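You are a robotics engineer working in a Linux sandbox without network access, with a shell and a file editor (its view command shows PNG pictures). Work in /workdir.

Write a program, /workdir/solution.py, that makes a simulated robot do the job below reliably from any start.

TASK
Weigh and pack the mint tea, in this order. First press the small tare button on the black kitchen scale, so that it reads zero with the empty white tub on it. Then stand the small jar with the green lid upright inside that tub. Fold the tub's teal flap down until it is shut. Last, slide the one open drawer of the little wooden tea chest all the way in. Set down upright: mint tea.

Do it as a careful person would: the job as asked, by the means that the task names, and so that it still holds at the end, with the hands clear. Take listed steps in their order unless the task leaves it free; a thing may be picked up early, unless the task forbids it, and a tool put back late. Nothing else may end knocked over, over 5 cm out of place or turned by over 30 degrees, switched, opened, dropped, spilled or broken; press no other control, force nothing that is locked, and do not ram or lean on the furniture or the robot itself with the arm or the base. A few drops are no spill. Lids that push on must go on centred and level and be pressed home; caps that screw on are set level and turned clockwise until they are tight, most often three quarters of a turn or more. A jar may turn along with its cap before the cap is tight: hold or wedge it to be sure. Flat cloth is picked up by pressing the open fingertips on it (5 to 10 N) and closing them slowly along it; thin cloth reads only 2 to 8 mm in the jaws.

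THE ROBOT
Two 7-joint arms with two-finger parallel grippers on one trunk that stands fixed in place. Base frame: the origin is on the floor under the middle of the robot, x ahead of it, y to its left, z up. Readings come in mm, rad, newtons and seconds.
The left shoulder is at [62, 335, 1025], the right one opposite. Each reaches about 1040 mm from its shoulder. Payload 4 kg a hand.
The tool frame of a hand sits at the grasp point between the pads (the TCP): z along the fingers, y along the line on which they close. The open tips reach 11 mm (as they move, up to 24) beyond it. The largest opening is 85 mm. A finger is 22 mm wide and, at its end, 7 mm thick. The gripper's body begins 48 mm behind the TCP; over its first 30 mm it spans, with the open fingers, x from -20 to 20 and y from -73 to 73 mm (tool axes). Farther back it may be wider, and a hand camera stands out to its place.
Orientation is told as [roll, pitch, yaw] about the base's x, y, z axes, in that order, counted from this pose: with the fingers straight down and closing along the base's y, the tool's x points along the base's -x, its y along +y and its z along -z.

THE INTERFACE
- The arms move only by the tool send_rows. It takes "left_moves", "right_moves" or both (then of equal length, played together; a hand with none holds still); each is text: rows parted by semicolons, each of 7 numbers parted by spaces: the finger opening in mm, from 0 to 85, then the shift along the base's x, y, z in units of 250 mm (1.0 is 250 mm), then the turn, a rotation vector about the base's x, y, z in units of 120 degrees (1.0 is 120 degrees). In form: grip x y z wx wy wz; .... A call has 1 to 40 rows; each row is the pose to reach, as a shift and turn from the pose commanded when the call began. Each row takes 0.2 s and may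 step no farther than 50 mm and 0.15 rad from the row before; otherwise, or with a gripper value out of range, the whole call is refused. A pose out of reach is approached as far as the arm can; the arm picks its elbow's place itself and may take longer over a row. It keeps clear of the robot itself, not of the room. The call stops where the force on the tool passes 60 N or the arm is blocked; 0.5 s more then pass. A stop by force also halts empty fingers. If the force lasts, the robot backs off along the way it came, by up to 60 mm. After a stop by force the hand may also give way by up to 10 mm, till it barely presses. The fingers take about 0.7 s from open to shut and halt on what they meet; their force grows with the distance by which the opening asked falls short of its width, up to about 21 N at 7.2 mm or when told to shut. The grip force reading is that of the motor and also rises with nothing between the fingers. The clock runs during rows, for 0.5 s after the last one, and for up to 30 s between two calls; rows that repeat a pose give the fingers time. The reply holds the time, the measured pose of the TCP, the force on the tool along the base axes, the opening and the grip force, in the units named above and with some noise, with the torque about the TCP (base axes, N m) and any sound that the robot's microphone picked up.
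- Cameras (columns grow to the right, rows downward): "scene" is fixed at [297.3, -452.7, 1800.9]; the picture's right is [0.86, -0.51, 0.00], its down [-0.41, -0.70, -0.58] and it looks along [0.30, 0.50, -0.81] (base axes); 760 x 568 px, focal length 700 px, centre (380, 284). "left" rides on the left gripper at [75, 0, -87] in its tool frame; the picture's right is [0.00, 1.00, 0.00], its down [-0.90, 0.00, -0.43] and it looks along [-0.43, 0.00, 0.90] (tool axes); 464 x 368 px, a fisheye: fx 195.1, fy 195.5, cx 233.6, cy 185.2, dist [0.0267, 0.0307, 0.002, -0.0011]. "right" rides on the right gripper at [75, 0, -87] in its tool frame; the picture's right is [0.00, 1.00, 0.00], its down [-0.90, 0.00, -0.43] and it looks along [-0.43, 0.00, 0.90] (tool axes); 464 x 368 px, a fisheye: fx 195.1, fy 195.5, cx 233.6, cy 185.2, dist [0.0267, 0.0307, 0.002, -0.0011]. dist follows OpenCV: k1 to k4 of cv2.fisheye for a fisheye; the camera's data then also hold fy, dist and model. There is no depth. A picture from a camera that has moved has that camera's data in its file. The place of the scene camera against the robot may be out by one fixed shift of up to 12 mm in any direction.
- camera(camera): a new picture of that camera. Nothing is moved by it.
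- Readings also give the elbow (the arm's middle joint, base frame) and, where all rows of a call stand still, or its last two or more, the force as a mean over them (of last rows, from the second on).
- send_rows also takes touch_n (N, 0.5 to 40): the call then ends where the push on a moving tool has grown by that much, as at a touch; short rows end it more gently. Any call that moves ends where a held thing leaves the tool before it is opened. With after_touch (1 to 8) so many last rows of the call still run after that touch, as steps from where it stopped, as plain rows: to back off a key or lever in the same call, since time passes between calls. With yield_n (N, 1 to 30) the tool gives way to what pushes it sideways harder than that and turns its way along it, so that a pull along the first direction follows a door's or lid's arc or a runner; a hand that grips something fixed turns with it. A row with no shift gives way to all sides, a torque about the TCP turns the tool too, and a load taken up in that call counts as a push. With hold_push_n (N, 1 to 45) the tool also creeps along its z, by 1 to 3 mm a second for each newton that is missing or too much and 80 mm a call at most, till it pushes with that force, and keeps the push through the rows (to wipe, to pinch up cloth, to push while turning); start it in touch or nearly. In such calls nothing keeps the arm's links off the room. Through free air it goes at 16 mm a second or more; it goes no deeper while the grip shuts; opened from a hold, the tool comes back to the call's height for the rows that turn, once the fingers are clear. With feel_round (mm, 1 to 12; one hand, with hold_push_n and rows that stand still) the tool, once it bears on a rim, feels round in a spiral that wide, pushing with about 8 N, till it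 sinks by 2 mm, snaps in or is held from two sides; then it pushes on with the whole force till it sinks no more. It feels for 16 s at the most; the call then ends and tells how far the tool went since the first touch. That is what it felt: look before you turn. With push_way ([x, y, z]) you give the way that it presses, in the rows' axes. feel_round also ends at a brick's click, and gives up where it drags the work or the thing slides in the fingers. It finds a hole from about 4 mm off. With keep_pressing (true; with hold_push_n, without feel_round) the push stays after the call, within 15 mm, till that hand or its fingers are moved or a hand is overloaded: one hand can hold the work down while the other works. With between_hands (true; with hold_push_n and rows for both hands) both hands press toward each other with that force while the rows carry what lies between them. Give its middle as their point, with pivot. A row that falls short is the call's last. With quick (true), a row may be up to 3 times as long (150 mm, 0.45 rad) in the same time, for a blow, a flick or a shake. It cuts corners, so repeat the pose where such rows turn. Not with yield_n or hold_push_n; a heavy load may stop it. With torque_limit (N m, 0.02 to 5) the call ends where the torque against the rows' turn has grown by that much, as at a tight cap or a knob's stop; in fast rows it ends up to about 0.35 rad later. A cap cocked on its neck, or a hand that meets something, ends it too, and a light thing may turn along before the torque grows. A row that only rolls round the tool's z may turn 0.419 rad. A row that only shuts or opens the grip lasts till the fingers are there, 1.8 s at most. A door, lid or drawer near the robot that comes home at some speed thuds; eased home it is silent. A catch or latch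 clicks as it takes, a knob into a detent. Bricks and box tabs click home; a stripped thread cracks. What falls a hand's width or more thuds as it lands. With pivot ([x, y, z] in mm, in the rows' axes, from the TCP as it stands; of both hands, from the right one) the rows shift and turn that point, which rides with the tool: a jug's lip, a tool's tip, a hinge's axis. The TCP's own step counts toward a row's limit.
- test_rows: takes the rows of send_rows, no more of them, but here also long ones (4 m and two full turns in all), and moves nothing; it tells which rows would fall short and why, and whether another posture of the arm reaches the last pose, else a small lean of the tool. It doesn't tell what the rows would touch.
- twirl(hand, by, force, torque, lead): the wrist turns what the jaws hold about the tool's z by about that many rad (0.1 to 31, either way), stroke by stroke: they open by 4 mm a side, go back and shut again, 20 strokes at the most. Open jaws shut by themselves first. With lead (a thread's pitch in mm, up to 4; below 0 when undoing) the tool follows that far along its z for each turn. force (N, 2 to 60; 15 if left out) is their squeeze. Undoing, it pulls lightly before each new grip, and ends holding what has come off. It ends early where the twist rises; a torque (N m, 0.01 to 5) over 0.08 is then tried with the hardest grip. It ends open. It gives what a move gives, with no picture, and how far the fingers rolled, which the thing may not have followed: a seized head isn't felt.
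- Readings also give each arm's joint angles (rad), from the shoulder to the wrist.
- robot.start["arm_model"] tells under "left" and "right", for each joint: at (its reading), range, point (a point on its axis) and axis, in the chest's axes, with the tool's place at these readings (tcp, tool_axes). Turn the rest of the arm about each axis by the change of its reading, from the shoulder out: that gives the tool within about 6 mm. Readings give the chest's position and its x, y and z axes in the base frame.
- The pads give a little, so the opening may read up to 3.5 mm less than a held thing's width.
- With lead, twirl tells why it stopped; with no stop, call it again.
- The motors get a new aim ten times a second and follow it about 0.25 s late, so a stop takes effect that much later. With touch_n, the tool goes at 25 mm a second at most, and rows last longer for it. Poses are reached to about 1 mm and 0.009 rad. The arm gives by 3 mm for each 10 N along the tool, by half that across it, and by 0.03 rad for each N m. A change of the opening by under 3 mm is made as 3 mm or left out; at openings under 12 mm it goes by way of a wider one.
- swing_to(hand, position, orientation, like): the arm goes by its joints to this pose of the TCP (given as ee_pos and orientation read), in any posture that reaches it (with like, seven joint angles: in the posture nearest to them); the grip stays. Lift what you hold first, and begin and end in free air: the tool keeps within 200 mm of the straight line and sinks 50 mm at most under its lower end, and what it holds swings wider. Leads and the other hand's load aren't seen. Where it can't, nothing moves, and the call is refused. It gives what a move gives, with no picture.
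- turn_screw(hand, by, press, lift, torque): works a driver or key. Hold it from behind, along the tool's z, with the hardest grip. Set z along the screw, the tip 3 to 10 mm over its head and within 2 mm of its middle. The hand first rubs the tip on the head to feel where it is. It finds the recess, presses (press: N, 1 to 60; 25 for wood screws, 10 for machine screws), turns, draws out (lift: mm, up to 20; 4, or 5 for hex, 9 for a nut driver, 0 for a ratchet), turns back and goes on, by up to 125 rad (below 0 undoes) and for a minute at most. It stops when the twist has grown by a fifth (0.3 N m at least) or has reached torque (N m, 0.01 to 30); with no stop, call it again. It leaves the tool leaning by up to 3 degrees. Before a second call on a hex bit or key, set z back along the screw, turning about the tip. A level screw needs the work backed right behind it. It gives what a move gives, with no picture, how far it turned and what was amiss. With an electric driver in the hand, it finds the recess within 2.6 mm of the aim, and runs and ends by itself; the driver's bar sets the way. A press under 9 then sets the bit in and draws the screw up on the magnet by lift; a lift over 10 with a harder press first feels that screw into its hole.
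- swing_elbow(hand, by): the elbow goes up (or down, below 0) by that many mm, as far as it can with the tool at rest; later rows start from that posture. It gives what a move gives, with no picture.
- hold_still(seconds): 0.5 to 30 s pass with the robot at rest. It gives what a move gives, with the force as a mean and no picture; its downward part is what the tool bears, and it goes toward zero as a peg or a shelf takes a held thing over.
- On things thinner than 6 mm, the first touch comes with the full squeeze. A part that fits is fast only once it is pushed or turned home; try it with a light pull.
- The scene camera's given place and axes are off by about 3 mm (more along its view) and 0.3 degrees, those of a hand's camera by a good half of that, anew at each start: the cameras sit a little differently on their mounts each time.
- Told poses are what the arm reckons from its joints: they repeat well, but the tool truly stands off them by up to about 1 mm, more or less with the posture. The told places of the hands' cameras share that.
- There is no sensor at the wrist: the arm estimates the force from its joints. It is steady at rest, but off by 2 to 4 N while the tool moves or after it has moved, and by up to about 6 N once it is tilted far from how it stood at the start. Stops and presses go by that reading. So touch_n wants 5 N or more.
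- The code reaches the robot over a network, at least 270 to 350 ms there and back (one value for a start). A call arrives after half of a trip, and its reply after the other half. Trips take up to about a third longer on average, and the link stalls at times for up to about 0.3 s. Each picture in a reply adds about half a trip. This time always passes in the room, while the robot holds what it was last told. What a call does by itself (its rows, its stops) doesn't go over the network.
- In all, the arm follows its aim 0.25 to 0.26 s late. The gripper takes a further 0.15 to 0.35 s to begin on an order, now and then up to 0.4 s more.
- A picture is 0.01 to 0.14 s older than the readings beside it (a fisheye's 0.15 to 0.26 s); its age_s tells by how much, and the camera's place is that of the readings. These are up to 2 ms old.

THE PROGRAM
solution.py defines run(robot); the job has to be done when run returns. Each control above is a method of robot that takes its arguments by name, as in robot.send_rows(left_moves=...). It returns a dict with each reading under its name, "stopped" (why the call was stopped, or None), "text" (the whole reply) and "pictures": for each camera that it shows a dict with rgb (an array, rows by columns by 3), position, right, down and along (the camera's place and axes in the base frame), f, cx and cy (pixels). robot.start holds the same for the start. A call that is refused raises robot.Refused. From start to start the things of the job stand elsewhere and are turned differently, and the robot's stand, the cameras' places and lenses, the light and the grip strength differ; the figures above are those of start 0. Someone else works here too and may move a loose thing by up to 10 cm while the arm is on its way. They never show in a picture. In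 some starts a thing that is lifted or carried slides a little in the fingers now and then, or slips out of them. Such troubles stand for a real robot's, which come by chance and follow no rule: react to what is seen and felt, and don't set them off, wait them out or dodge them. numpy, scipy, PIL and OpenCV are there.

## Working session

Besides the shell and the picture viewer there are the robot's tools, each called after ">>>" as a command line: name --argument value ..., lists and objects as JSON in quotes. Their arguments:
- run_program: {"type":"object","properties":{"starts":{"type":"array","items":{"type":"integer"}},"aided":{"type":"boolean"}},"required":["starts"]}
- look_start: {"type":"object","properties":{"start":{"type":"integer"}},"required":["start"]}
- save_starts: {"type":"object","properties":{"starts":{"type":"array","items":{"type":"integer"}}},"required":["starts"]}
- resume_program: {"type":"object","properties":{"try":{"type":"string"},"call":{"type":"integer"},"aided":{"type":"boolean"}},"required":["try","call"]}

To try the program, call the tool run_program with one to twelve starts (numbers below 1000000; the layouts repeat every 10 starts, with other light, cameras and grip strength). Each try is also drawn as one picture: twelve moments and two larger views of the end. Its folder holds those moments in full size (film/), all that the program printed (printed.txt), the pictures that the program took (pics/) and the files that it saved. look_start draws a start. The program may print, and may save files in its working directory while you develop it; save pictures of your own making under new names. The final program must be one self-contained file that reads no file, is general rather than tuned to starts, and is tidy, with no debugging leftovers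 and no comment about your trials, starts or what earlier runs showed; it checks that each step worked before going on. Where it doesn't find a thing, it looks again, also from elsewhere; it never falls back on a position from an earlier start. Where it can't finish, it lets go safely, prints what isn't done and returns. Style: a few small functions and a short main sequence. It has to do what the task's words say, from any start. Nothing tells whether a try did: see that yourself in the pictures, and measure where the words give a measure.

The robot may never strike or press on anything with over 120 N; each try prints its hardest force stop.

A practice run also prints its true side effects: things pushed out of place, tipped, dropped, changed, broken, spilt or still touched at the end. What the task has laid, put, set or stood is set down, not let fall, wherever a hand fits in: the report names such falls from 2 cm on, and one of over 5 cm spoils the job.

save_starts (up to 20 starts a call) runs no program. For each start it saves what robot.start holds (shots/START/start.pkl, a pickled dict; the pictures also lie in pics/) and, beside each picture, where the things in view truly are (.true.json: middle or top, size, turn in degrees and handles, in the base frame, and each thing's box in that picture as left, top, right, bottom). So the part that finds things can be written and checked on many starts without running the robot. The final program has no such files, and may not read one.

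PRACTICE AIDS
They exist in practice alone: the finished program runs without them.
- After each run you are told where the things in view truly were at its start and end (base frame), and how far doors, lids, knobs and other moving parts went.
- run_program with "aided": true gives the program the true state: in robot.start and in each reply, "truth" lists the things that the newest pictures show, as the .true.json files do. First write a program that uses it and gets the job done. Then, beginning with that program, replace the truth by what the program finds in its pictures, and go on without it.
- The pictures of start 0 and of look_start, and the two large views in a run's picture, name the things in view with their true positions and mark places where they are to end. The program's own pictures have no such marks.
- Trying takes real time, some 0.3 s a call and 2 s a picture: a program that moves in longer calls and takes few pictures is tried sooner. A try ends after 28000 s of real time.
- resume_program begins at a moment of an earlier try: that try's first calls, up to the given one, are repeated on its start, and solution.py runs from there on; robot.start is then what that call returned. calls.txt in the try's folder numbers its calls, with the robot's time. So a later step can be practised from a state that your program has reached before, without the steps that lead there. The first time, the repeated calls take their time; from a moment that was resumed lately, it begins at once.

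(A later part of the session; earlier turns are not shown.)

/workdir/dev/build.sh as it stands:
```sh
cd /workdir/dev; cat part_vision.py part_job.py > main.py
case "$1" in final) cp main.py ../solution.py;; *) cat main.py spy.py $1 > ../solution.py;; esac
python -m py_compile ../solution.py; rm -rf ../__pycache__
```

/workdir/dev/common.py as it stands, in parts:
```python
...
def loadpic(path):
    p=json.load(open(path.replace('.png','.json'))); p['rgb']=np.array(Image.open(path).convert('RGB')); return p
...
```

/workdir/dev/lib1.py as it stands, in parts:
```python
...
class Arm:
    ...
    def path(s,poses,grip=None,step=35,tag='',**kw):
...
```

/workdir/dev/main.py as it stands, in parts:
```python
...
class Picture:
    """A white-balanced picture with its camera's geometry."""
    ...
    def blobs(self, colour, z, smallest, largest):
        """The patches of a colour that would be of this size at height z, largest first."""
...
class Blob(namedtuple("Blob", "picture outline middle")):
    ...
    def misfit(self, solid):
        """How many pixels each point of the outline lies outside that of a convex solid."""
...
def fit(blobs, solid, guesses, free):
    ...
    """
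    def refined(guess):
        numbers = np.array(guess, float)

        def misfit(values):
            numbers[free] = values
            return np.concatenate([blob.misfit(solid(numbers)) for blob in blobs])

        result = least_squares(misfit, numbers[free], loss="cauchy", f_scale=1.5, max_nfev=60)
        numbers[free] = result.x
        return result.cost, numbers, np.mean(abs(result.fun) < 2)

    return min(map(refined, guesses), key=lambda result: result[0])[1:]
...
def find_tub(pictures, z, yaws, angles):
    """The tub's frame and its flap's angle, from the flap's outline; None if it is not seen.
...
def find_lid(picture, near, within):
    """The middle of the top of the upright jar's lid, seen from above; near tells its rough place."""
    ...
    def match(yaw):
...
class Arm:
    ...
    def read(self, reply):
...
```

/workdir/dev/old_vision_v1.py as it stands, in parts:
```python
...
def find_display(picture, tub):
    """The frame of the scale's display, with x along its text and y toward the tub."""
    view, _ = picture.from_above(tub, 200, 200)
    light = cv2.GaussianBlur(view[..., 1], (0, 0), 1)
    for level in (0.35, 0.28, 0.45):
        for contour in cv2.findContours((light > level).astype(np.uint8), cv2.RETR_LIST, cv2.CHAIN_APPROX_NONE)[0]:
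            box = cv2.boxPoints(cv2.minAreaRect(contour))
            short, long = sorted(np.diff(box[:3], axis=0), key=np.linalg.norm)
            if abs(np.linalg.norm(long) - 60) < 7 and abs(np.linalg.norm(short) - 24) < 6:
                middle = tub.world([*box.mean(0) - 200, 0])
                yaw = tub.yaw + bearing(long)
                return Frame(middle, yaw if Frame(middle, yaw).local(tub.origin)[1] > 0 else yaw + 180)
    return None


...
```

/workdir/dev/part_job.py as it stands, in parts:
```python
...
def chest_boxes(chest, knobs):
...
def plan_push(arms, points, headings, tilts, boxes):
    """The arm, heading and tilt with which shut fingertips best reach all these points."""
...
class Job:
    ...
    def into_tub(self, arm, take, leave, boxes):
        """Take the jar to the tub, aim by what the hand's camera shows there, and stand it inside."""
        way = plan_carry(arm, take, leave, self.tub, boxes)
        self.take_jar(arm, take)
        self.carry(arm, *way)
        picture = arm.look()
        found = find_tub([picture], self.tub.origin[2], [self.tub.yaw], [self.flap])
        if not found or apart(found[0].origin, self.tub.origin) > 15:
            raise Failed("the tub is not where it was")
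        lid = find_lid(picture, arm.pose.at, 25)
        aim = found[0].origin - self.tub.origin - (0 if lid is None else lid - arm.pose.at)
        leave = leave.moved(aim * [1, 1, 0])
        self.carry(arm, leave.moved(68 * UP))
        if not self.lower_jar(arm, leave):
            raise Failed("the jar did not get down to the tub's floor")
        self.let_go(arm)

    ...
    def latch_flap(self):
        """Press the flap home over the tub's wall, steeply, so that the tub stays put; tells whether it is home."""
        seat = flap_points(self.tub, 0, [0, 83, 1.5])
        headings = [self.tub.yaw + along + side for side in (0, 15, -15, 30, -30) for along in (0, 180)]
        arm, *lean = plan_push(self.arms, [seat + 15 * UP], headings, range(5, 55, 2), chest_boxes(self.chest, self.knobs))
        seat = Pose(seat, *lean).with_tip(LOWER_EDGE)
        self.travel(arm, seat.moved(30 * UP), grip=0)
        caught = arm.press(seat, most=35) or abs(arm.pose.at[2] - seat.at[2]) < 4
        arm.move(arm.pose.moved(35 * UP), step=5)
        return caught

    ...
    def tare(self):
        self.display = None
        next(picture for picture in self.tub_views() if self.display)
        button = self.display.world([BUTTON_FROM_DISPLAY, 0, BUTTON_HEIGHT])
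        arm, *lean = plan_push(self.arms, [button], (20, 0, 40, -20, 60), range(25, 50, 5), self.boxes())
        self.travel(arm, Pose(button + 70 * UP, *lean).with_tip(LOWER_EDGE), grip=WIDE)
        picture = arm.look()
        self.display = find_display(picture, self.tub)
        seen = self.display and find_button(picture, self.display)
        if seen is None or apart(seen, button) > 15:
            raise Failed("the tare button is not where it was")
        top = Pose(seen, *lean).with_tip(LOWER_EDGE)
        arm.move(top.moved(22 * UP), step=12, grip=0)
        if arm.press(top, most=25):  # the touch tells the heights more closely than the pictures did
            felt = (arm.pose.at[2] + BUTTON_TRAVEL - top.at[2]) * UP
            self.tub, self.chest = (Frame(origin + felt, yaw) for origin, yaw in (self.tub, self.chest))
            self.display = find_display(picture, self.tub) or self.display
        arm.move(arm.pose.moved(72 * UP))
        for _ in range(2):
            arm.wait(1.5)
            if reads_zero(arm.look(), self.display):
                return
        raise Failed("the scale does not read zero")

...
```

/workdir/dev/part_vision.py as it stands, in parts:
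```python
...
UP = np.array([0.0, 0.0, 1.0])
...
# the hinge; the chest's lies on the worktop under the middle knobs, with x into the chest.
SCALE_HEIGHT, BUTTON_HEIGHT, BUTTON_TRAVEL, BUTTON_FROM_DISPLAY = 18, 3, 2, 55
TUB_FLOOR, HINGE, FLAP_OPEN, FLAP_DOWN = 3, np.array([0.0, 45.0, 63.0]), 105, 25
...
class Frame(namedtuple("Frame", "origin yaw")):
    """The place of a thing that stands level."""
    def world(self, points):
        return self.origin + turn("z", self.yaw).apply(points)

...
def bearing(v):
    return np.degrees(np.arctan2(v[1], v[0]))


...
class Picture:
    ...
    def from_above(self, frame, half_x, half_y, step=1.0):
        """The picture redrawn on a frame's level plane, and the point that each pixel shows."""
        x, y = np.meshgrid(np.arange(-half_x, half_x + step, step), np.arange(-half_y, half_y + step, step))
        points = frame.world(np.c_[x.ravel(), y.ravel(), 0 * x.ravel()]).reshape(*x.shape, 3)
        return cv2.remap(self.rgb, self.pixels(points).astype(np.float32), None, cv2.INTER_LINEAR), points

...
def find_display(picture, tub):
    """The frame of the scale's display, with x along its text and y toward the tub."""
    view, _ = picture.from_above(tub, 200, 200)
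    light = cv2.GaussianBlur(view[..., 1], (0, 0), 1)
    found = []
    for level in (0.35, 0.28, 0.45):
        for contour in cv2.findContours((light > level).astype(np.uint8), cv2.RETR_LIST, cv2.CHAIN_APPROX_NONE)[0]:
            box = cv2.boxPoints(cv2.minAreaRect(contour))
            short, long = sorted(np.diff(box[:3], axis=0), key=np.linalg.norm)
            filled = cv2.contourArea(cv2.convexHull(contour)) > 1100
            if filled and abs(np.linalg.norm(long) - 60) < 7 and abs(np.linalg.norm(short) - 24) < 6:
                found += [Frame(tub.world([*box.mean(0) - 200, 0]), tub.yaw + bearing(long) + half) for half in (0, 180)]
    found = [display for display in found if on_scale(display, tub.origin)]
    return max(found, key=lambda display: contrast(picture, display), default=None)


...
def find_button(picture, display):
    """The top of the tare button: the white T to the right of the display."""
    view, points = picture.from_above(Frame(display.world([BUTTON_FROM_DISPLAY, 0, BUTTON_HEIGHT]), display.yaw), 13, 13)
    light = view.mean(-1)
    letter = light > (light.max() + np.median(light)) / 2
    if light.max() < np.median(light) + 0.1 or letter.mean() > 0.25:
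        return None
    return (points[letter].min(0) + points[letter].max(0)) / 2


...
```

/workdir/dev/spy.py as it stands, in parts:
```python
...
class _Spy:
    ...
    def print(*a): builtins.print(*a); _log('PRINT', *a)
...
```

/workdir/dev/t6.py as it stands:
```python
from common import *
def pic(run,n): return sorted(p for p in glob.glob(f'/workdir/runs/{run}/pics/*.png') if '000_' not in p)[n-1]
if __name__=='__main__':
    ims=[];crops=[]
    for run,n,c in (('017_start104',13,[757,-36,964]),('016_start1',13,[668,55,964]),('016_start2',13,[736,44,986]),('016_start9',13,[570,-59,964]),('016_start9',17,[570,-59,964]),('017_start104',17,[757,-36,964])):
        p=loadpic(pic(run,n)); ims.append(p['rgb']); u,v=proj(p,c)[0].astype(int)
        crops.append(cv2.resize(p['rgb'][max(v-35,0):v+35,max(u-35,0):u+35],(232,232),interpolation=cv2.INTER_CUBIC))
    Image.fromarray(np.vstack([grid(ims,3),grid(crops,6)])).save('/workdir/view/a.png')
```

```bash
cd /workdir/dev; python - <<'E'
import cv2,numpy as np
a=[cv2.imread(f'/workdir/runs/042_start60/pics/{n}_right.png') for n in ('043','063')]
cv2.imwrite('/workdir/view/a.png',cv2.resize(np.hstack(a),None,fx=1.5,fy=1.5,interpolation=cv2.INTER_CUBIC))
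E
cat common.py | head -40
```

```text
import numpy as np, pickle, json, cv2
from PIL import Image
def load(s): return pickle.load(open(f'/workdir/shots/{s}/start.pkl','rb'))
def truth(s):
    out={}
    for c in ('scene','left','right'):
        for t in json.load(open(f'/workdir/shots/{s}/pics/000_{c}.true.json'))['things']:
            if 'top' in t: continue
            out.setdefault(t['name'].replace('kitchen scale tare ','').replace('kitchen ','').replace('dummy keeper ','').replace('mint tea ',''),t)
    return out
def proj(p,P):
    P=np.atleast_2d(P)-np.array(p['position']); q=P@np.array([p['right'],p['down'],p['along']]).T
    if 'dist' in p:
        r=np.hypot(q[:,0],q[:,1]); t=np.arctan2(r,q[:,2]); k=p['dist']
        td=t*(1+k[0]*t**2+k[1]*t**4+k[2]*t**6+k[3]*t**8); s=td/np.maximum(r,1e-9)
        return np.c_[p['cx']+p['f']*s*q[:,0],p['cy']+p['fy']*s*q[:,1]]
    return np.c_[p['cx']+p['f']*q[:,0]/q[:,2],p['cy']+p['f']*q[:,1]/q[:,2]]
def rays(p,uv):
    uv=np.atleast_2d(np.array(uv,float))
    x=(uv[:,0]-p['cx'])/p['f']; y=(uv[:,1]-p['cy'])/p.get('fy',p['f'])
    if 'dist' in p:
        td=np.hypot(x,y); t=td.copy(); k=p['dist']
        for _ in range(30): t=td/(1+k[0]*t**2+k[1]*t**4+k[2]*t**6+k[3]*t**8)
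        s=np.sin(t)/np.maximum(td,1e-9); d=np.c_[x*s,y*s,np.cos(t)]
    else:
        d=np.c_[x,y,np.ones(len(x))]; d/=np.linalg.norm(d,axis=1)[:,None]
    return d@np.array([p['right'],p['down'],p['along']])
def onplane(p,uv,val,ax=2):
    d=rays(p,uv); o=np.array(p['position']); return o+d*((val-o[ax])/d[:,ax])[:,None]
def ortho(p,o,u,v,w,h,res=1.0):
    """picture resampled on the plane o + a*u + b*v"""
    a,b=np.meshgrid(np.arange(0,w,res),np.arange(0,h,res))
    P=np.array(o)+a.reshape(-1,1)*np.array(u)+b.reshape(-1,1)*np.array(v)
    uv=proj(p,P).astype(np.float32).reshape(*a.shape,2)
    return cv2.remap(p['rgb'],uv[...,0],uv[...,1],cv2.INTER_CUBIC)
def loadpic(path):
    p=json.load(open(path.replace('.png','.json'))); p['rgb']=np.array(Image.open(path).convert('RGB')); return p
def grid(ims,n):
    h=max(i.shape[0] for i in ims); w=max(i.shape[1] for i in ims)
    out=np.zeros((h*((len(ims)+n-1)//n),w*n,3),np.uint8)
```

View /workdir/view/a.png

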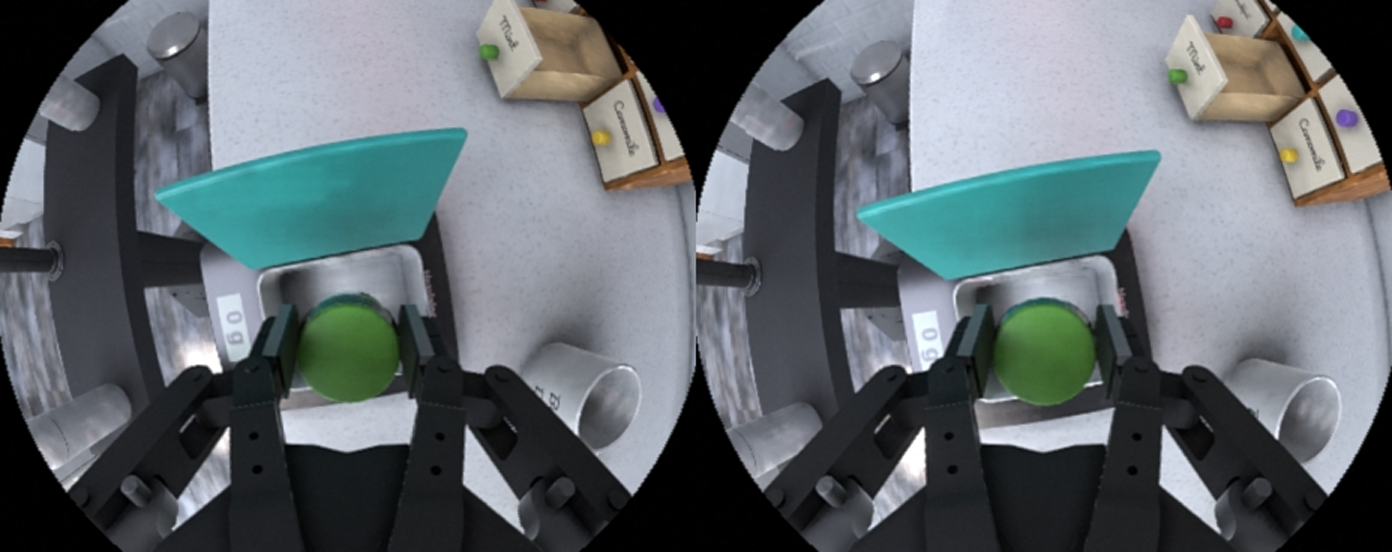

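```bash
cd /workdir/dev; cat > t16.py <<'E'
from common import *
import main as M
for n,ang in (('043',105),('051',None),('053',None),('063',99.6),('063',105),('063',None)):
    p=M.Picture(loadpic(f'/workdir/runs/042_start60/pics/{n}_right.png'))
    bl=p.blobs('teal',958+95,70,260); bl2=p.blobs('teal',958+95,10,900)
    print(n,len(bl),[(b.middle.round(), round(2*(np.linalg.norm(b.outline-b.outline.mean(0),axis=1).max())*np.linalg.norm(b.middle-p.eye))) for b in bl2], p.eye, M.find_tub([p],958,[0],[ang] if ang else (105,50,0)))
E
python t16.py
```

```text
043 1 [(array([ 593., -104., 1053.]), 163), (array([ 593., -162., 1053.]), 29), (array([ 566., -165., 1053.]), 10)] [ 601.3 -149.  1202.8] (Frame(origin=array([ 591.30382186, -179.13735848,  958.        ]), yaw=np.float64(-0.1773900035040583)), np.float64(104.40349733825718))
051 1 [(array([ 597., -110., 1053.]), 153), (array([ 896.,   50., 1053.]), 18)] [ 542.7 -218.1 1317.5] (Frame(origin=array([ 595.4074147 , -177.47878943,  958.        ]), yaw=np.float64(0.6379180995349429)), np.float64(99.7822331030091))
053 1 [(array([ 592., -113., 1053.]), 145), (array([ 896.,   50., 1053.]), 20)] [ 612.2 -177.8 1317.7] (Frame(origin=array([ 594.54836838, -177.01492846,  958.        ]), yaw=np.float64(0.0010569698527262972)), np.float64(99.76645800624105))
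063 1 [(array([ 593., -105., 1053.]), 164), (array([ 893.,   49., 1053.]), 21), (array([ 594., -157., 1053.]), 31)] [ 601.  -156.7 1205.7] None
063 1 [(array([ 593., -105., 1053.]), 164), (array([ 893.,   49., 1053.]), 21), (array([ 594., -157., 1053.]), 31)] [ 601.  -156.7 1205.7] (Frame(origin=array([ 592.16224574, -175.52673753,  958.        ]), yaw=np.float64(0.07802548136137943)), np.float64(98.9555768488753))
063 1 [(array([ 593., -105., 1053.]), 164), (array([ 893.,   49., 1053.]), 21), (array([ 594., -157., 1053.]), 31)] [ 601.  -156.7 1205.7] (Frame(origin=array([ 592.16224574, -175.52673753,  958.        ]), yaw=np.float64(0.07802548136137943)), np.float64(98.9555768488753))
```

```bash
cd /workdir/dev; cat > t16.py <<'E'
from common import *
import main as M, glob, re, sys, os
from t6 import pic
from multiprocessing import Pool
jobs=[]
for d in sorted(glob.glob('/workdir/runs/0[1-4]*')):
    if not os.path.exists(d+'/log.txt') or int(os.path.basename(d)[:3])<17: continue
    for l in open(d+'/log.txt'):
        m=re.match(r'\d+ PIC (\d+) \w+ into_tub<pack_jar',l)
        if m: jobs.append((os.path.basename(d),int(m[1])))
def f(j):
    try: p=M.Picture(loadpic(pic(*j)))
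    except Exception as e: return j,None
    out=[]
    for a in (110,105,103,100,95,90,80,50):
        r=M.find_tub([p],958,[0],[a]); out.append(None if r is None else round(r[1],1))
    return j,out
print(len(jobs))
with Pool(4) as P:
    for j,o in P.map(f,jobs):
        if o and (None in o or np.ptp(o)>2): print(j,o)
E
time python t16.py
```

```text
46
('017_start100', 12) [np.float64(104.8), np.float64(104.8), np.float64(104.8), np.float64(104.8), np.float64(104.8), np.float64(104.8), None, None]
('017_start101', 12) [np.float64(105.0), np.float64(105.0), np.float64(105.0), None, np.float64(105.0), np.float64(105.0), np.float64(105.0), None]
('017_start102', 12) [np.float64(105.4), np.float64(105.4), np.float64(105.4), np.float64(115.9), np.float64(105.4), np.float64(105.4), np.float64(105.4), None]
('017_start103', 16) [np.float64(105.7), np.float64(105.7), np.float64(105.7), np.float64(105.7), np.float64(105.7), np.float64(105.7), np.float64(115.5), None]
('017_start105', 12) [np.float64(104.2), np.float64(104.2), np.float64(104.2), np.float64(104.2), np.float64(104.2), np.float64(104.2), np.float64(104.2), None]
('017_start106', 13) [np.float64(104.9), np.float64(104.9), np.float64(104.9), None, np.float64(104.9), np.float64(104.9), np.float64(104.9), None]
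('017_start107', 15) [np.float64(104.2), np.float64(104.2), np.float64(104.2), np.float64(104.2), None, np.float64(104.2), None, None]
('017_start108', 12) [np.float64(105.4), np.float64(105.4), np.float64(105.4), np.float64(105.4), np.float64(105.4), np.float64(105.4), None, None]
('017_start109', 15) [np.float64(105.2), np.float64(105.2), np.float64(105.2), None, np.float64(105.2), np.float64(105.2), np.float64(105.2), None]
('017_start112', 24) [np.float64(105.8), np.float64(105.8), np.float64(105.8), np.float64(105.8), np.float64(105.8), np.float64(105.8), np.float64(105.8), None]
('017_start118', 12) [np.float64(104.1), np.float64(104.0), np.float64(104.0), np.float64(104.0), np.float64(104.0), np.float64(104.1), np.float64(104.0), None]
('034_start200', 14) [np.float64(105.0), np.float64(105.0), np.float64(105.0), np.float64(105.0), np.float64(105.0), np.float64(105.0), None, None]
('034_start201', 12) [np.float64(104.9), np.float64(104.9), np.float64(104.9), None, np.float64(104.9), np.float64(104.9), np.float64(104.9), None]
('034_start202', 12) [np.float64(104.5), np.float64(104.5), np.float64(104.5), None, np.float64(104.5), np.float64(104.5), np.float64(104.5), None]
('034_start203', 12) [np.float64(104.6), np.float64(104.6), None, np.float64(104.6), np.float64(104.6), np.float64(104.6), None, None]
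('034_start204', 12) [np.float64(105.6), np.float64(105.6), np.float64(105.6), np.float64(105.6), np.float64(105.6), np.float64(105.6), np.float64(113.7), None]
('034_start206', 12) [np.float64(105.3), np.float64(105.3), np.float64(105.3), np.float64(105.3), np.float64(105.3), np.float64(105.3), np.float64(114.1), None]
('034_start207', 16) [np.float64(104.5), np.float64(104.5), np.float64(104.5), np.float64(104.5), np.float64(104.5), np.float64(104.5), None, None]
('034_start208', 15) [np.float64(104.4), np.float64(104.4), np.float64(104.4), np.float64(104.4), None, np.float64(104.4), None, None]
('034_start209', 12) [np.float64(105.1), np.float64(105.1), np.float64(105.1), np.float64(105.1), None, np.float64(105.1), None, None]
('035_start104', 12) [np.float64(105.4), np.float64(105.4), np.float64(105.4), np.float64(105.4), np.float64(105.4), np.float64(105.4), np.float64(116.0), None]
('035_start205', 12) [np.float64(104.7), np.float64(104.7), np.float64(104.7), np.float64(104.7), np.float64(104.7), np.float64(104.7), None, None]
('037_start104', 22) [np.float64(105.2), np.float64(105.2), np.float64(105.2), np.float64(105.2), np.float64(105.2), np.float64(105.2), np.float64(105.2), None]
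('038_start40', 16) [np.float64(105.4), np.float64(105.4), np.float64(105.4), None, np.float64(105.4), np.float64(105.4), None, None]
('038_start41', 20) [np.float64(105.3), np.float64(105.3), np.float64(105.3), np.float64(105.3), np.float64(105.3), np.float64(105.3), None, None]
('038_start42', 16) [np.float64(105.3), np.float64(105.3), np.float64(105.3), np.float64(116.6), np.float64(105.3), np.float64(105.3), np.float64(105.3), None]
('038_start44', 16) [np.float64(104.9), np.float64(104.9), np.float64(104.9), np.float64(104.9), np.float64(104.9), np.float64(104.9), None, None]
('038_start45', 16) [np.float64(104.2), np.float64(104.2), np.float64(104.2), np.float64(104.2), np.float64(104.2), np.float64(104.2), np.float64(104.2), None]
('038_start47', 20) [np.float64(103.9), np.float64(103.9), np.float64(103.9), np.float64(103.8), np.float64(103.9), np.float64(103.9), None, None]
('039_start50', 26) [np.float64(104.6), np.float64(104.6), np.float64(104.6), np.float64(104.6), np.float64(104.6), np.float64(104.6), None, None]
('039_start53', 25) [np.float64(104.6), np.float64(104.6), np.float64(104.6), np.float64(104.6), np.float64(104.6), np.float64(104.6), np.float64(104.5), None]
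('039_start56', 22) [np.float64(106.5), np.float64(106.5), np.float64(106.5), np.float64(106.5), np.float64(106.5), np.float64(106.5), np.float64(106.5), None]
('039_start59', 22) [np.float64(105.4), np.float64(105.4), np.float64(105.4), np.float64(105.4), np.float64(105.4), np.float64(105.4), np.float64(105.4), None]
('040_start43', 12) [np.float64(105.4), np.float64(105.4), np.float64(105.4), np.float64(105.4), np.float64(105.4), np.float64(105.4), np.float64(114.2), None]
('040_start49', 12) [np.float64(103.4), np.float64(103.4), np.float64(103.3), None, np.float64(103.3), np.float64(103.3), np.float64(103.3), None]
('040_start62', 12) [np.float64(104.6), np.float64(104.6), None, np.float64(104.6), np.float64(104.6), np.float64(104.6), np.float64(104.6), None]
('040_start66', 16) [np.float64(104.1), np.float64(104.1), np.float64(104.1), np.float64(104.1), np.float64(104.1), np.float64(104.1), np.float64(104.1), None]
('041_start49', 15) [np.float64(103.5), np.float64(103.5), np.float64(103.5), np.float64(103.5), np.float64(103.5), np.float64(103.5), np.float64(103.5), None]
('041_start60', 12) [np.float64(104.4), np.float64(104.4), np.float64(104.4), np.float64(104.4), np.float64(104.4), np.float64(104.4), None, None]
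('041_start64', 12) [np.float64(105.7), np.float64(105.7), np.float64(105.7), np.float64(105.7), np.float64(105.7), np.float64(105.7), np.float64(113.7), None]
('042_start60', 12) [np.float64(104.4), np.float64(104.4), np.float64(104.4), np.float64(104.4), np.float64(104.4), np.float64(104.4), None, None]
('042_start60', 17) [np.float64(99.0), np.float64(99.0), np.float64(99.0), None, np.float64(99.0), np.float64(99.0), np.float64(99.0), None]
('042_start63', 12) [np.float64(104.3), np.float64(104.3), np.float64(104.3), np.float64(104.3), np.float64(104.3), np.float64(104.3), np.float64(104.3), None]
('042_start63', 17) [np.float64(104.0), np.float64(104.0), np.float64(103.9), np.float64(103.9), np.float64(103.9), np.float64(104.0), np.float64(104.0), None]
('042_start64', 12) [np.float64(105.6), np.float64(105.6), np.float64(105.6), np.float64(105.6), np.float64(105.6), np.float64(105.6), np.float64(105.6), None]
('042_start64', 17) [np.float64(104.7), np.float64(104.7), np.float64(104.7), np.float64(104.7), np.float64(104.7), np.float64(104.7), np.float64(104.7), None]
real	0m7.381s
user	0m13.301s
sys	0m0.339s
```

```bash
cd /workdir/dev; cp main.py old/main_042.py; python - <<'E'
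s=open('part_vision.py').read()
a="""        def misfit(values):
            numbers[free] = values
            return np.concatenate([blob.misfit(solid(numbers)) for blob in blobs])

        result = least_squares(misfit, numbers[free], loss="cauchy", f_scale=1.5, max_nfev=60)
        numbers[free] = result.x
        return result.cost, numbers, np.mean(abs(result.fun) < 2)
"""
b="""        def misfit(changes):
            return np.concatenate([blob.misfit(solid(guess + changes @ axes)) for blob in blobs])

        result = least_squares(misfit, np.zeros(len(axes)), x_scale=8, loss="cauchy", f_scale=1.5, max_nfev=60)
        return result.cost, guess + result.x @ axes, np.mean(abs(result.fun) < 2)
"""
assert a in s
s=s.replace(a,b).replace("""    def refined(guess):
        numbers = np.array(guess, float)

""","""    axes = np.eye(len(free))[free]

    def refined(guess):
""")
open('part_vision.py','w').write(s)
E
bash build.sh; time python t16.py | sed 's/np.float64//g'
```

```text
46
('017_start100', 12) [(104.8), (104.8), (104.8), (104.8), (104.8), (104.8), (104.8), None]
('017_start101', 12) [(105.0), (105.0), (105.0), (105.0), (105.0), (105.0), (105.0), None]
('017_start102', 12) [(105.4), (105.4), (105.4), (105.4), (105.4), (105.4), (105.4), None]
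('017_start103', 16) [(105.7), (105.7), (105.7), (105.7), (105.7), (105.7), (105.7), None]
('017_start105', 12) [(104.2), (104.2), (104.2), (104.2), (104.2), (104.2), (104.2), None]
('017_start106', 13) [(104.9), (104.9), (104.9), (104.9), (104.9), (104.9), (104.9), None]
('017_start107', 15) [(104.2), (104.2), (104.2), (104.2), (104.2), (104.2), (104.2), None]
('017_start108', 12) [(105.4), (105.4), (105.4), (105.4), (105.4), (105.4), (105.4), None]
('017_start109', 15) [(105.2), (105.2), (105.2), (105.2), (105.2), (105.2), (105.2), None]
('017_start112', 24) [(105.8), (105.8), (105.8), (105.8), (105.8), (105.8), (105.8), None]
('017_start118', 12) [(104.1), (104.0), (104.0), (104.0), (104.1), (104.1), (104.1), None]
('034_start200', 14) [(105.0), (105.0), (105.0), (105.0), (105.0), (105.0), (105.0), None]
('034_start201', 12) [(104.9), (104.9), (104.9), (104.9), (104.9), (104.9), (104.9), None]
('034_start202', 12) [(104.5), (104.5), (104.5), (104.5), (104.5), (104.5), (104.5), None]
('034_start203', 12) [(104.6), (104.6), (104.6), (104.6), (104.6), (104.6), (104.6), None]
('034_start204', 12) [(105.6), (105.6), (105.6), (105.6), (105.6), (105.6), (105.6), None]
('034_start206', 12) [(105.3), (105.3), (105.3), (105.3), (105.3), (105.3), (105.3), None]
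('034_start207', 16) [(104.5), (104.5), (104.5), (104.5), (104.5), (104.5), (104.5), None]
('034_start208', 15) [(104.4), (104.4), (104.4), (104.4), (104.4), (104.4), (104.4), None]
('034_start209', 12) [(105.1), (105.1), (105.1), (105.1), (105.1), (105.1), None, None]
('035_start104', 12) [(105.4), (105.4), (105.4), (105.4), (105.4), (105.4), (105.4), None]
('035_start205', 12) [(104.7), (104.7), (104.7), (104.7), (104.7), (104.7), (104.7), None]
('037_start104', 22) [(105.2), (105.2), (105.2), (105.2), (105.2), (105.2), (105.2), None]
('038_start40', 16) [(105.4), (105.4), (105.4), (105.4), (105.4), (105.4), (105.4), None]
('038_start41', 20) [(105.3), (105.3), (105.3), (105.3), (105.3), (105.3), (105.3), None]
('038_start42', 16) [(105.3), (105.3), (105.3), (105.3), (105.3), (105.3), (105.3), None]
('038_start44', 16) [(104.9), (104.9), (104.9), (104.9), (104.9), (104.9), (104.9), None]
('038_start45', 16) [(104.2), (104.2), (104.2), (104.2), (104.2), (104.2), (104.2), None]
('038_start47', 20) [(103.9), (103.9), (103.9), (103.9), (103.9), (103.9), (103.9), None]
('039_start50', 26) [(104.6), (104.6), (104.6), (104.6), (104.6), (104.6), (104.6), None]
('039_start53', 25) [(104.6), (104.6), (104.6), (104.6), (104.6), (104.6), (104.6), None]
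('039_start56', 22) [(106.5), (106.5), (106.5), (106.5), (106.5), (106.5), (106.5), None]
('039_start59', 22) [(105.4), (105.4), (105.4), (105.4), (105.4), (105.4), (105.4), None]
('040_start43', 12) [(105.4), (105.4), (105.4), (105.4), (105.4), (105.4), (105.4), None]
('040_start49', 12) [(103.3), (103.3), (103.3), (103.3), (103.3), (103.3), (103.3), None]
('040_start62', 12) [(104.6), (104.6), (104.6), (104.6), (104.6), (104.6), (104.6), None]
('040_start66', 16) [(104.1), (104.1), (104.1), (104.1), (104.1), (104.1), (104.1), None]
('041_start49', 15) [(103.5), (103.5), (103.5), (103.5), (103.5), (103.5), (103.5), None]
('041_start60', 12) [(104.4), (104.4), (104.4), (104.4), (104.4), (104.4), (104.4), None]
('041_start64', 12) [(105.7), (105.7), (105.7), (105.7), (105.7), (105.7), (105.7), None]
('042_start60', 12) [(104.4), (104.4), (104.4), (104.4), (104.4), (104.4), (104.4), None]
('042_start60', 17) [(99.0), (99.0), (99.0), (99.0), (99.0), (99.0), (99.0), None]
('042_start63', 12) [(104.3), (104.3), (104.3), (104.3), (104.3), (104.3), (104.3), None]
('042_start63', 17) [(103.9), None, (103.9), (103.9), (104.0), (104.0), (103.9), None]
('042_start64', 12) [(105.6), (105.6), (105.6), (105.6), (105.6), (105.6), (105.6), None]
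('042_start64', 17) [(104.7), (104.7), (104.7), (104.7), (104.7), (104.7), (104.7), None]
real	0m7.119s
user	0m13.212s
sys	0m0.284s
```

```bash
cd /workdir/dev; sed -i 's/found = find_tub(\[picture\], self.tub.origin\[2\], \[self.tub.yaw\], \[self.flap\])/found = find_tub([picture], self.tub.origin[2], [self.tub.yaw], (self.flap, self.flap - 10))/' part_job.py; bash build.sh; cat > t17.py <<'E'
from common import *
import main as M, glob, re, sys, os
sys.path.insert(0,'old'); import main_042 as O
from t6 import pic
from multiprocessing import Pool
jobs=[]
for d in sorted(glob.glob('/workdir/runs/0[1-4]*')):
    if not os.path.exists(d+'/log.txt') or int(os.path.basename(d)[:3]) not in (17,34,38,39,40,42): continue
    r=os.path.basename(d); jobs.append(('survey',r,0))
    for l in open(d+'/log.txt'):
        m=re.match(r'\d+ PIC (\d+) \w+ (\S+)',l)
        if m and 'tub_views' in m[2]: jobs.append(('tub',r,int(m[1])))
        if m and ('see_jar' in m[2] or 'aim_at' in m[2] or m[2].startswith('into_tub')): jobs.append(('lid',r,int(m[1])))
def f(j):
    kind,r,n=j; out=[]
    for X in (O,M):
        if kind=='survey':
            ps=[X.Picture(loadpic(pic(r,k))) for k in (1,2,3,4)]
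            a=X.find_tub(ps[:3],900,range(0,360,60),[105])
            b=a and X.find_tub([ps[3],*ps[:2]],a[0].origin[2],[a[0].yaw],[105])
            out.append(None if not b else np.r_[a[0].origin,a[0].yaw,b[0].origin,b[0].yaw].round(1))
        else:
            p=X.Picture(loadpic(pic(r,n)))
            if kind=='tub':
                a=X.find_tub([p],958,[0],(105,50,0)); out.append(None if not a else np.r_[a[0].origin,a[0].yaw,a[1]].round(1))
            else:
                near=p.eye*[1,1,0]+[0,0,p.eye[2]-115 if p.eye[2]<1250 else 992]
                a=X.find_lid(p,near,120) if p.eye[2]>1250 or p.eye[2]<1140 else X.find_lid(p,near*[1,1,0]+[0,0,992],120)
                out.append(None if a is None else a.round(1))
    return j,out
print(len(jobs)); none=0
with Pool(4) as P:
    for j,(a,b) in P.map(f,jobs):
        none+= a is None and b is None
        if (a is None)!=(b is None) or (a is not None and abs(a-b).max()>0.7): print(j,a,b)
print('both none',none)
E
time python t17.py
```

```text
693multiprocessing.pool.RemoteTraceback: 
"""
Traceback (most recent call last):
  File "/workdir/dev/t17.py", line 18, in f
    ps=[X.Picture(loadpic(pic(r,k))) for k in (1,2,3,4)]
                          ~~~^^^^^
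  File "/workdir/dev/t6.py", line 2, in pic
    def pic(run,n): return sorted(p for p in glob.glob(f'/workdir/runs/{run}/pics/*.png') if '000_' not in p)[n-1]
                           ~~~~~~~~~~~~~~~~~~~~~~~~~~~~~~~~~~~~~~~~~~~~~~~~~~~~~~~~~~~~~~~~~~~~~~~~~~~~~~~~~~^^^^^
IndexError: list index out of range
"""

The above exception was the direct cause of the following exception:

Traceback (most recent call last):
  File "/workdir/dev/t17.py", line 33, in <module>
    for j,(a,b) in P.map(f,jobs):
                   ~~~~~^^^^^^^^
IndexError: list index out of range

real	0m52.879s
user	1m40.178s
sys	0m2.268s
```

```bash
cd /workdir/dev; for d in ../runs/0{17,34,38,39,40,42}*; do echo -n "$(basename $d):$(ls $d/pics/*.png | wc -l) "; done; echo; sed -i 's/^def f(j):/def f(j):\n    try: return g(j)\n    except IndexError: return j,(None,None)\ndef g(j):/' t17.py; time python t17.py
```

```text
017_start100:20 017_start101:20 017_start102:20 017_start103:24 017_start104:84 017_start105:20 017_start106:21 017_start107:23 017_start108:20 017_start109:23 017_start112:32 017_start118:20 034_start200:23 034_start201:21 034_start202:21 034_start203:21 034_start204:21 034_start205:84 034_start206:21 034_start207:25 034_start208:24 034_start209:21 038_start40:20 038_start41:24 038_start42:20 038_start43:3 038_start44:20 038_start45:20 038_start46:40 038_start47:24 038_start48:47 038_start49:3 039_start50:30 039_start51:43 039_start53:29 039_start56:26 039_start59:26 040_start43:16 040_start49:17 040_start62:17 040_start66:20 042_start60:21 042_start61:16 042_start63:21 042_start64:21 042_start67:16 
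693
both none 294
real	1m0.165s
user	1m54.807s
sys	0m2.144s
```

```bash
cd /workdir/dev; python - <<'E'
s=open('t17.py').read()
s=s.replace("print(len(jobs)); none=0","import collections; none=collections.Counter()").replace("none+= a is None and b is None","none[j[0],a is None and b is None]+=1")
s=s.replace("""                near=p.eye*[1,1,0]+[0,0,p.eye[2]-115 if p.eye[2]<1250 else 992]
                a=X.find_lid(p,near,120) if p.eye[2]>1250 or p.eye[2]<1140 else X.find_lid(p,near*[1,1,0]+[0,0,992],120)
""","""                a=None
                for z in (992,1013,p.eye[2]-112):
                    if a is None and z<1150: a=X.find_lid(p,p.eye*[1,1,0]+[0,0,z],160)
""")
open('t17.py','w').write(s)
E
time python t17.py
```

```text
both none Counter({('lid', True): 242, ('tub', False): 221, ('lid', False): 184, ('survey', False): 43, ('survey', True): 3})
real	1m10.670s
user	2m13.428s
sys	0m2.104s
```

```bash
cd /workdir/dev; bash build.sh final; awk 'length>120{print FILENAME": "FNR": "length}' part_vision.py part_job.py; python -m pyflakes ../solution.py 2>&1 | head; grep -n "#" ../solution.py | grep -v "^.*# ------"; wc -l ../solution.py
```

```text
part_vision.py: 210: 121
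part_vision.py: 228: 121
part_job.py: 542: 123
python3.13: No module named pyflakes
18:# The build of the things. The tub's frame lies in the middle of its underside, with y toward
19:# the hinge; the chest's lies on the worktop under the middle knobs, with x into the chest.
26:USUAL_WORKTOP = 900  # only starts the fit that measures the height
28:# The robot: the arm's three lengths; how far its wrist may go from the shoulder, and bend; openings;
29:# and, in the tool's frame, the middle of the pads and the middle and two edges of the shut fingertips.
33:HEADROOM = 250  # the hands travel this far above the scale
34:TUB_VIEWS = [-70, -40, 0], [-120, -70, 0], [-90, 40, 0]  # from over where the tub is looked at
355:        # Headings run on without wrapping, from how the wrist is wound, so that no turn meets its stop.
607:        self.settled = False  # whether the jar may stay where it is; one that slipped is to be set down anew
608:        self.front = np.inf  # the least x at which the worktop has been seen to bear something
647:    # Getting about and looking
706:            if self.fallen:  # it may still be rolling, and is only known for sure from straight above
734:    # Handling the jar
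835:    # Pushing things shut
882:    # The steps
911:        if arm.press(top, most=25):  # the touch tells the heights more closely than the pictures did
934:            self.settled = True  # unless the fingers get round it
981 ../solution.py
```

```bash
cd /workdir/dev; python - <<'E'
s=open('part_vision.py').read()
def rep(a,b):
    global s
    assert s.count(a)==1,(a,s.count(a))
    s=s.replace(a,b)
rep("""                found += [Frame(tub.world([*box.mean(0) - 200, 0]), tub.yaw + bearing(long) + half) for half in (0, 180)]
""","""                middle = tub.world([*box.mean(0) - 200, 0])
                found += [Frame(middle, tub.yaw + bearing(long) + half) for half in (0, 180)]
""")
rep("""    view, points = picture.from_above(Frame(display.world([BUTTON_FROM_DISPLAY, 0, BUTTON_HEIGHT]), display.yaw), 13, 13)
""","""    view, points = picture.from_above(Frame(display.world(BUTTON), display.yaw), 13, 13)
""")
rep("SCALE_HEIGHT, BUTTON_HEIGHT, BUTTON_TRAVEL, BUTTON_FROM_DISPLAY = 18, 3, 2, 55","SCALE_HEIGHT, BUTTON, BUTTON_TRAVEL = 18, (55, 0, 3), 2  # the button's top, in the display's frame")
open('part_vision.py','w').write(s)
s=open('part_job.py').read()
rep("self.display.world([BUTTON_FROM_DISPLAY, 0, BUTTON_HEIGHT])","self.display.world(BUTTON)")
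rep("""        arm, *lean = plan_push(self.arms, [seat + 15 * UP], headings, range(5, 55, 2), chest_boxes(self.chest, self.knobs))
""","""        arm, *lean = plan_push(self.arms, [seat + 15 * UP], headings, range(5, 55, 2),
                               chest_boxes(self.chest, self.knobs))
""")
rep("""            self.settled = True  # unless the fingers get round it
""","""            self.settled = True  # so that a jar in the tub stays there if the fingers cannot get round it
""")
open('part_job.py','w').write(s)
E
grep -n "BUTTON_" part_*.py; bash build.sh; awk 'length>120{print FILENAME": "FNR": "length}' part_vision.py part_job.py; cp part_job.py old/part_job_043.py; cp part_vision.py old/part_vision_043.py
```

```text
part_job.py:598:            felt = (arm.pose.at[2] + BUTTON_TRAVEL - top.at[2]) * UP
part_vision.py:20:SCALE_HEIGHT, BUTTON, BUTTON_TRAVEL = 18, (55, 0, 3), 2  # the button's top, in the display's frame
```

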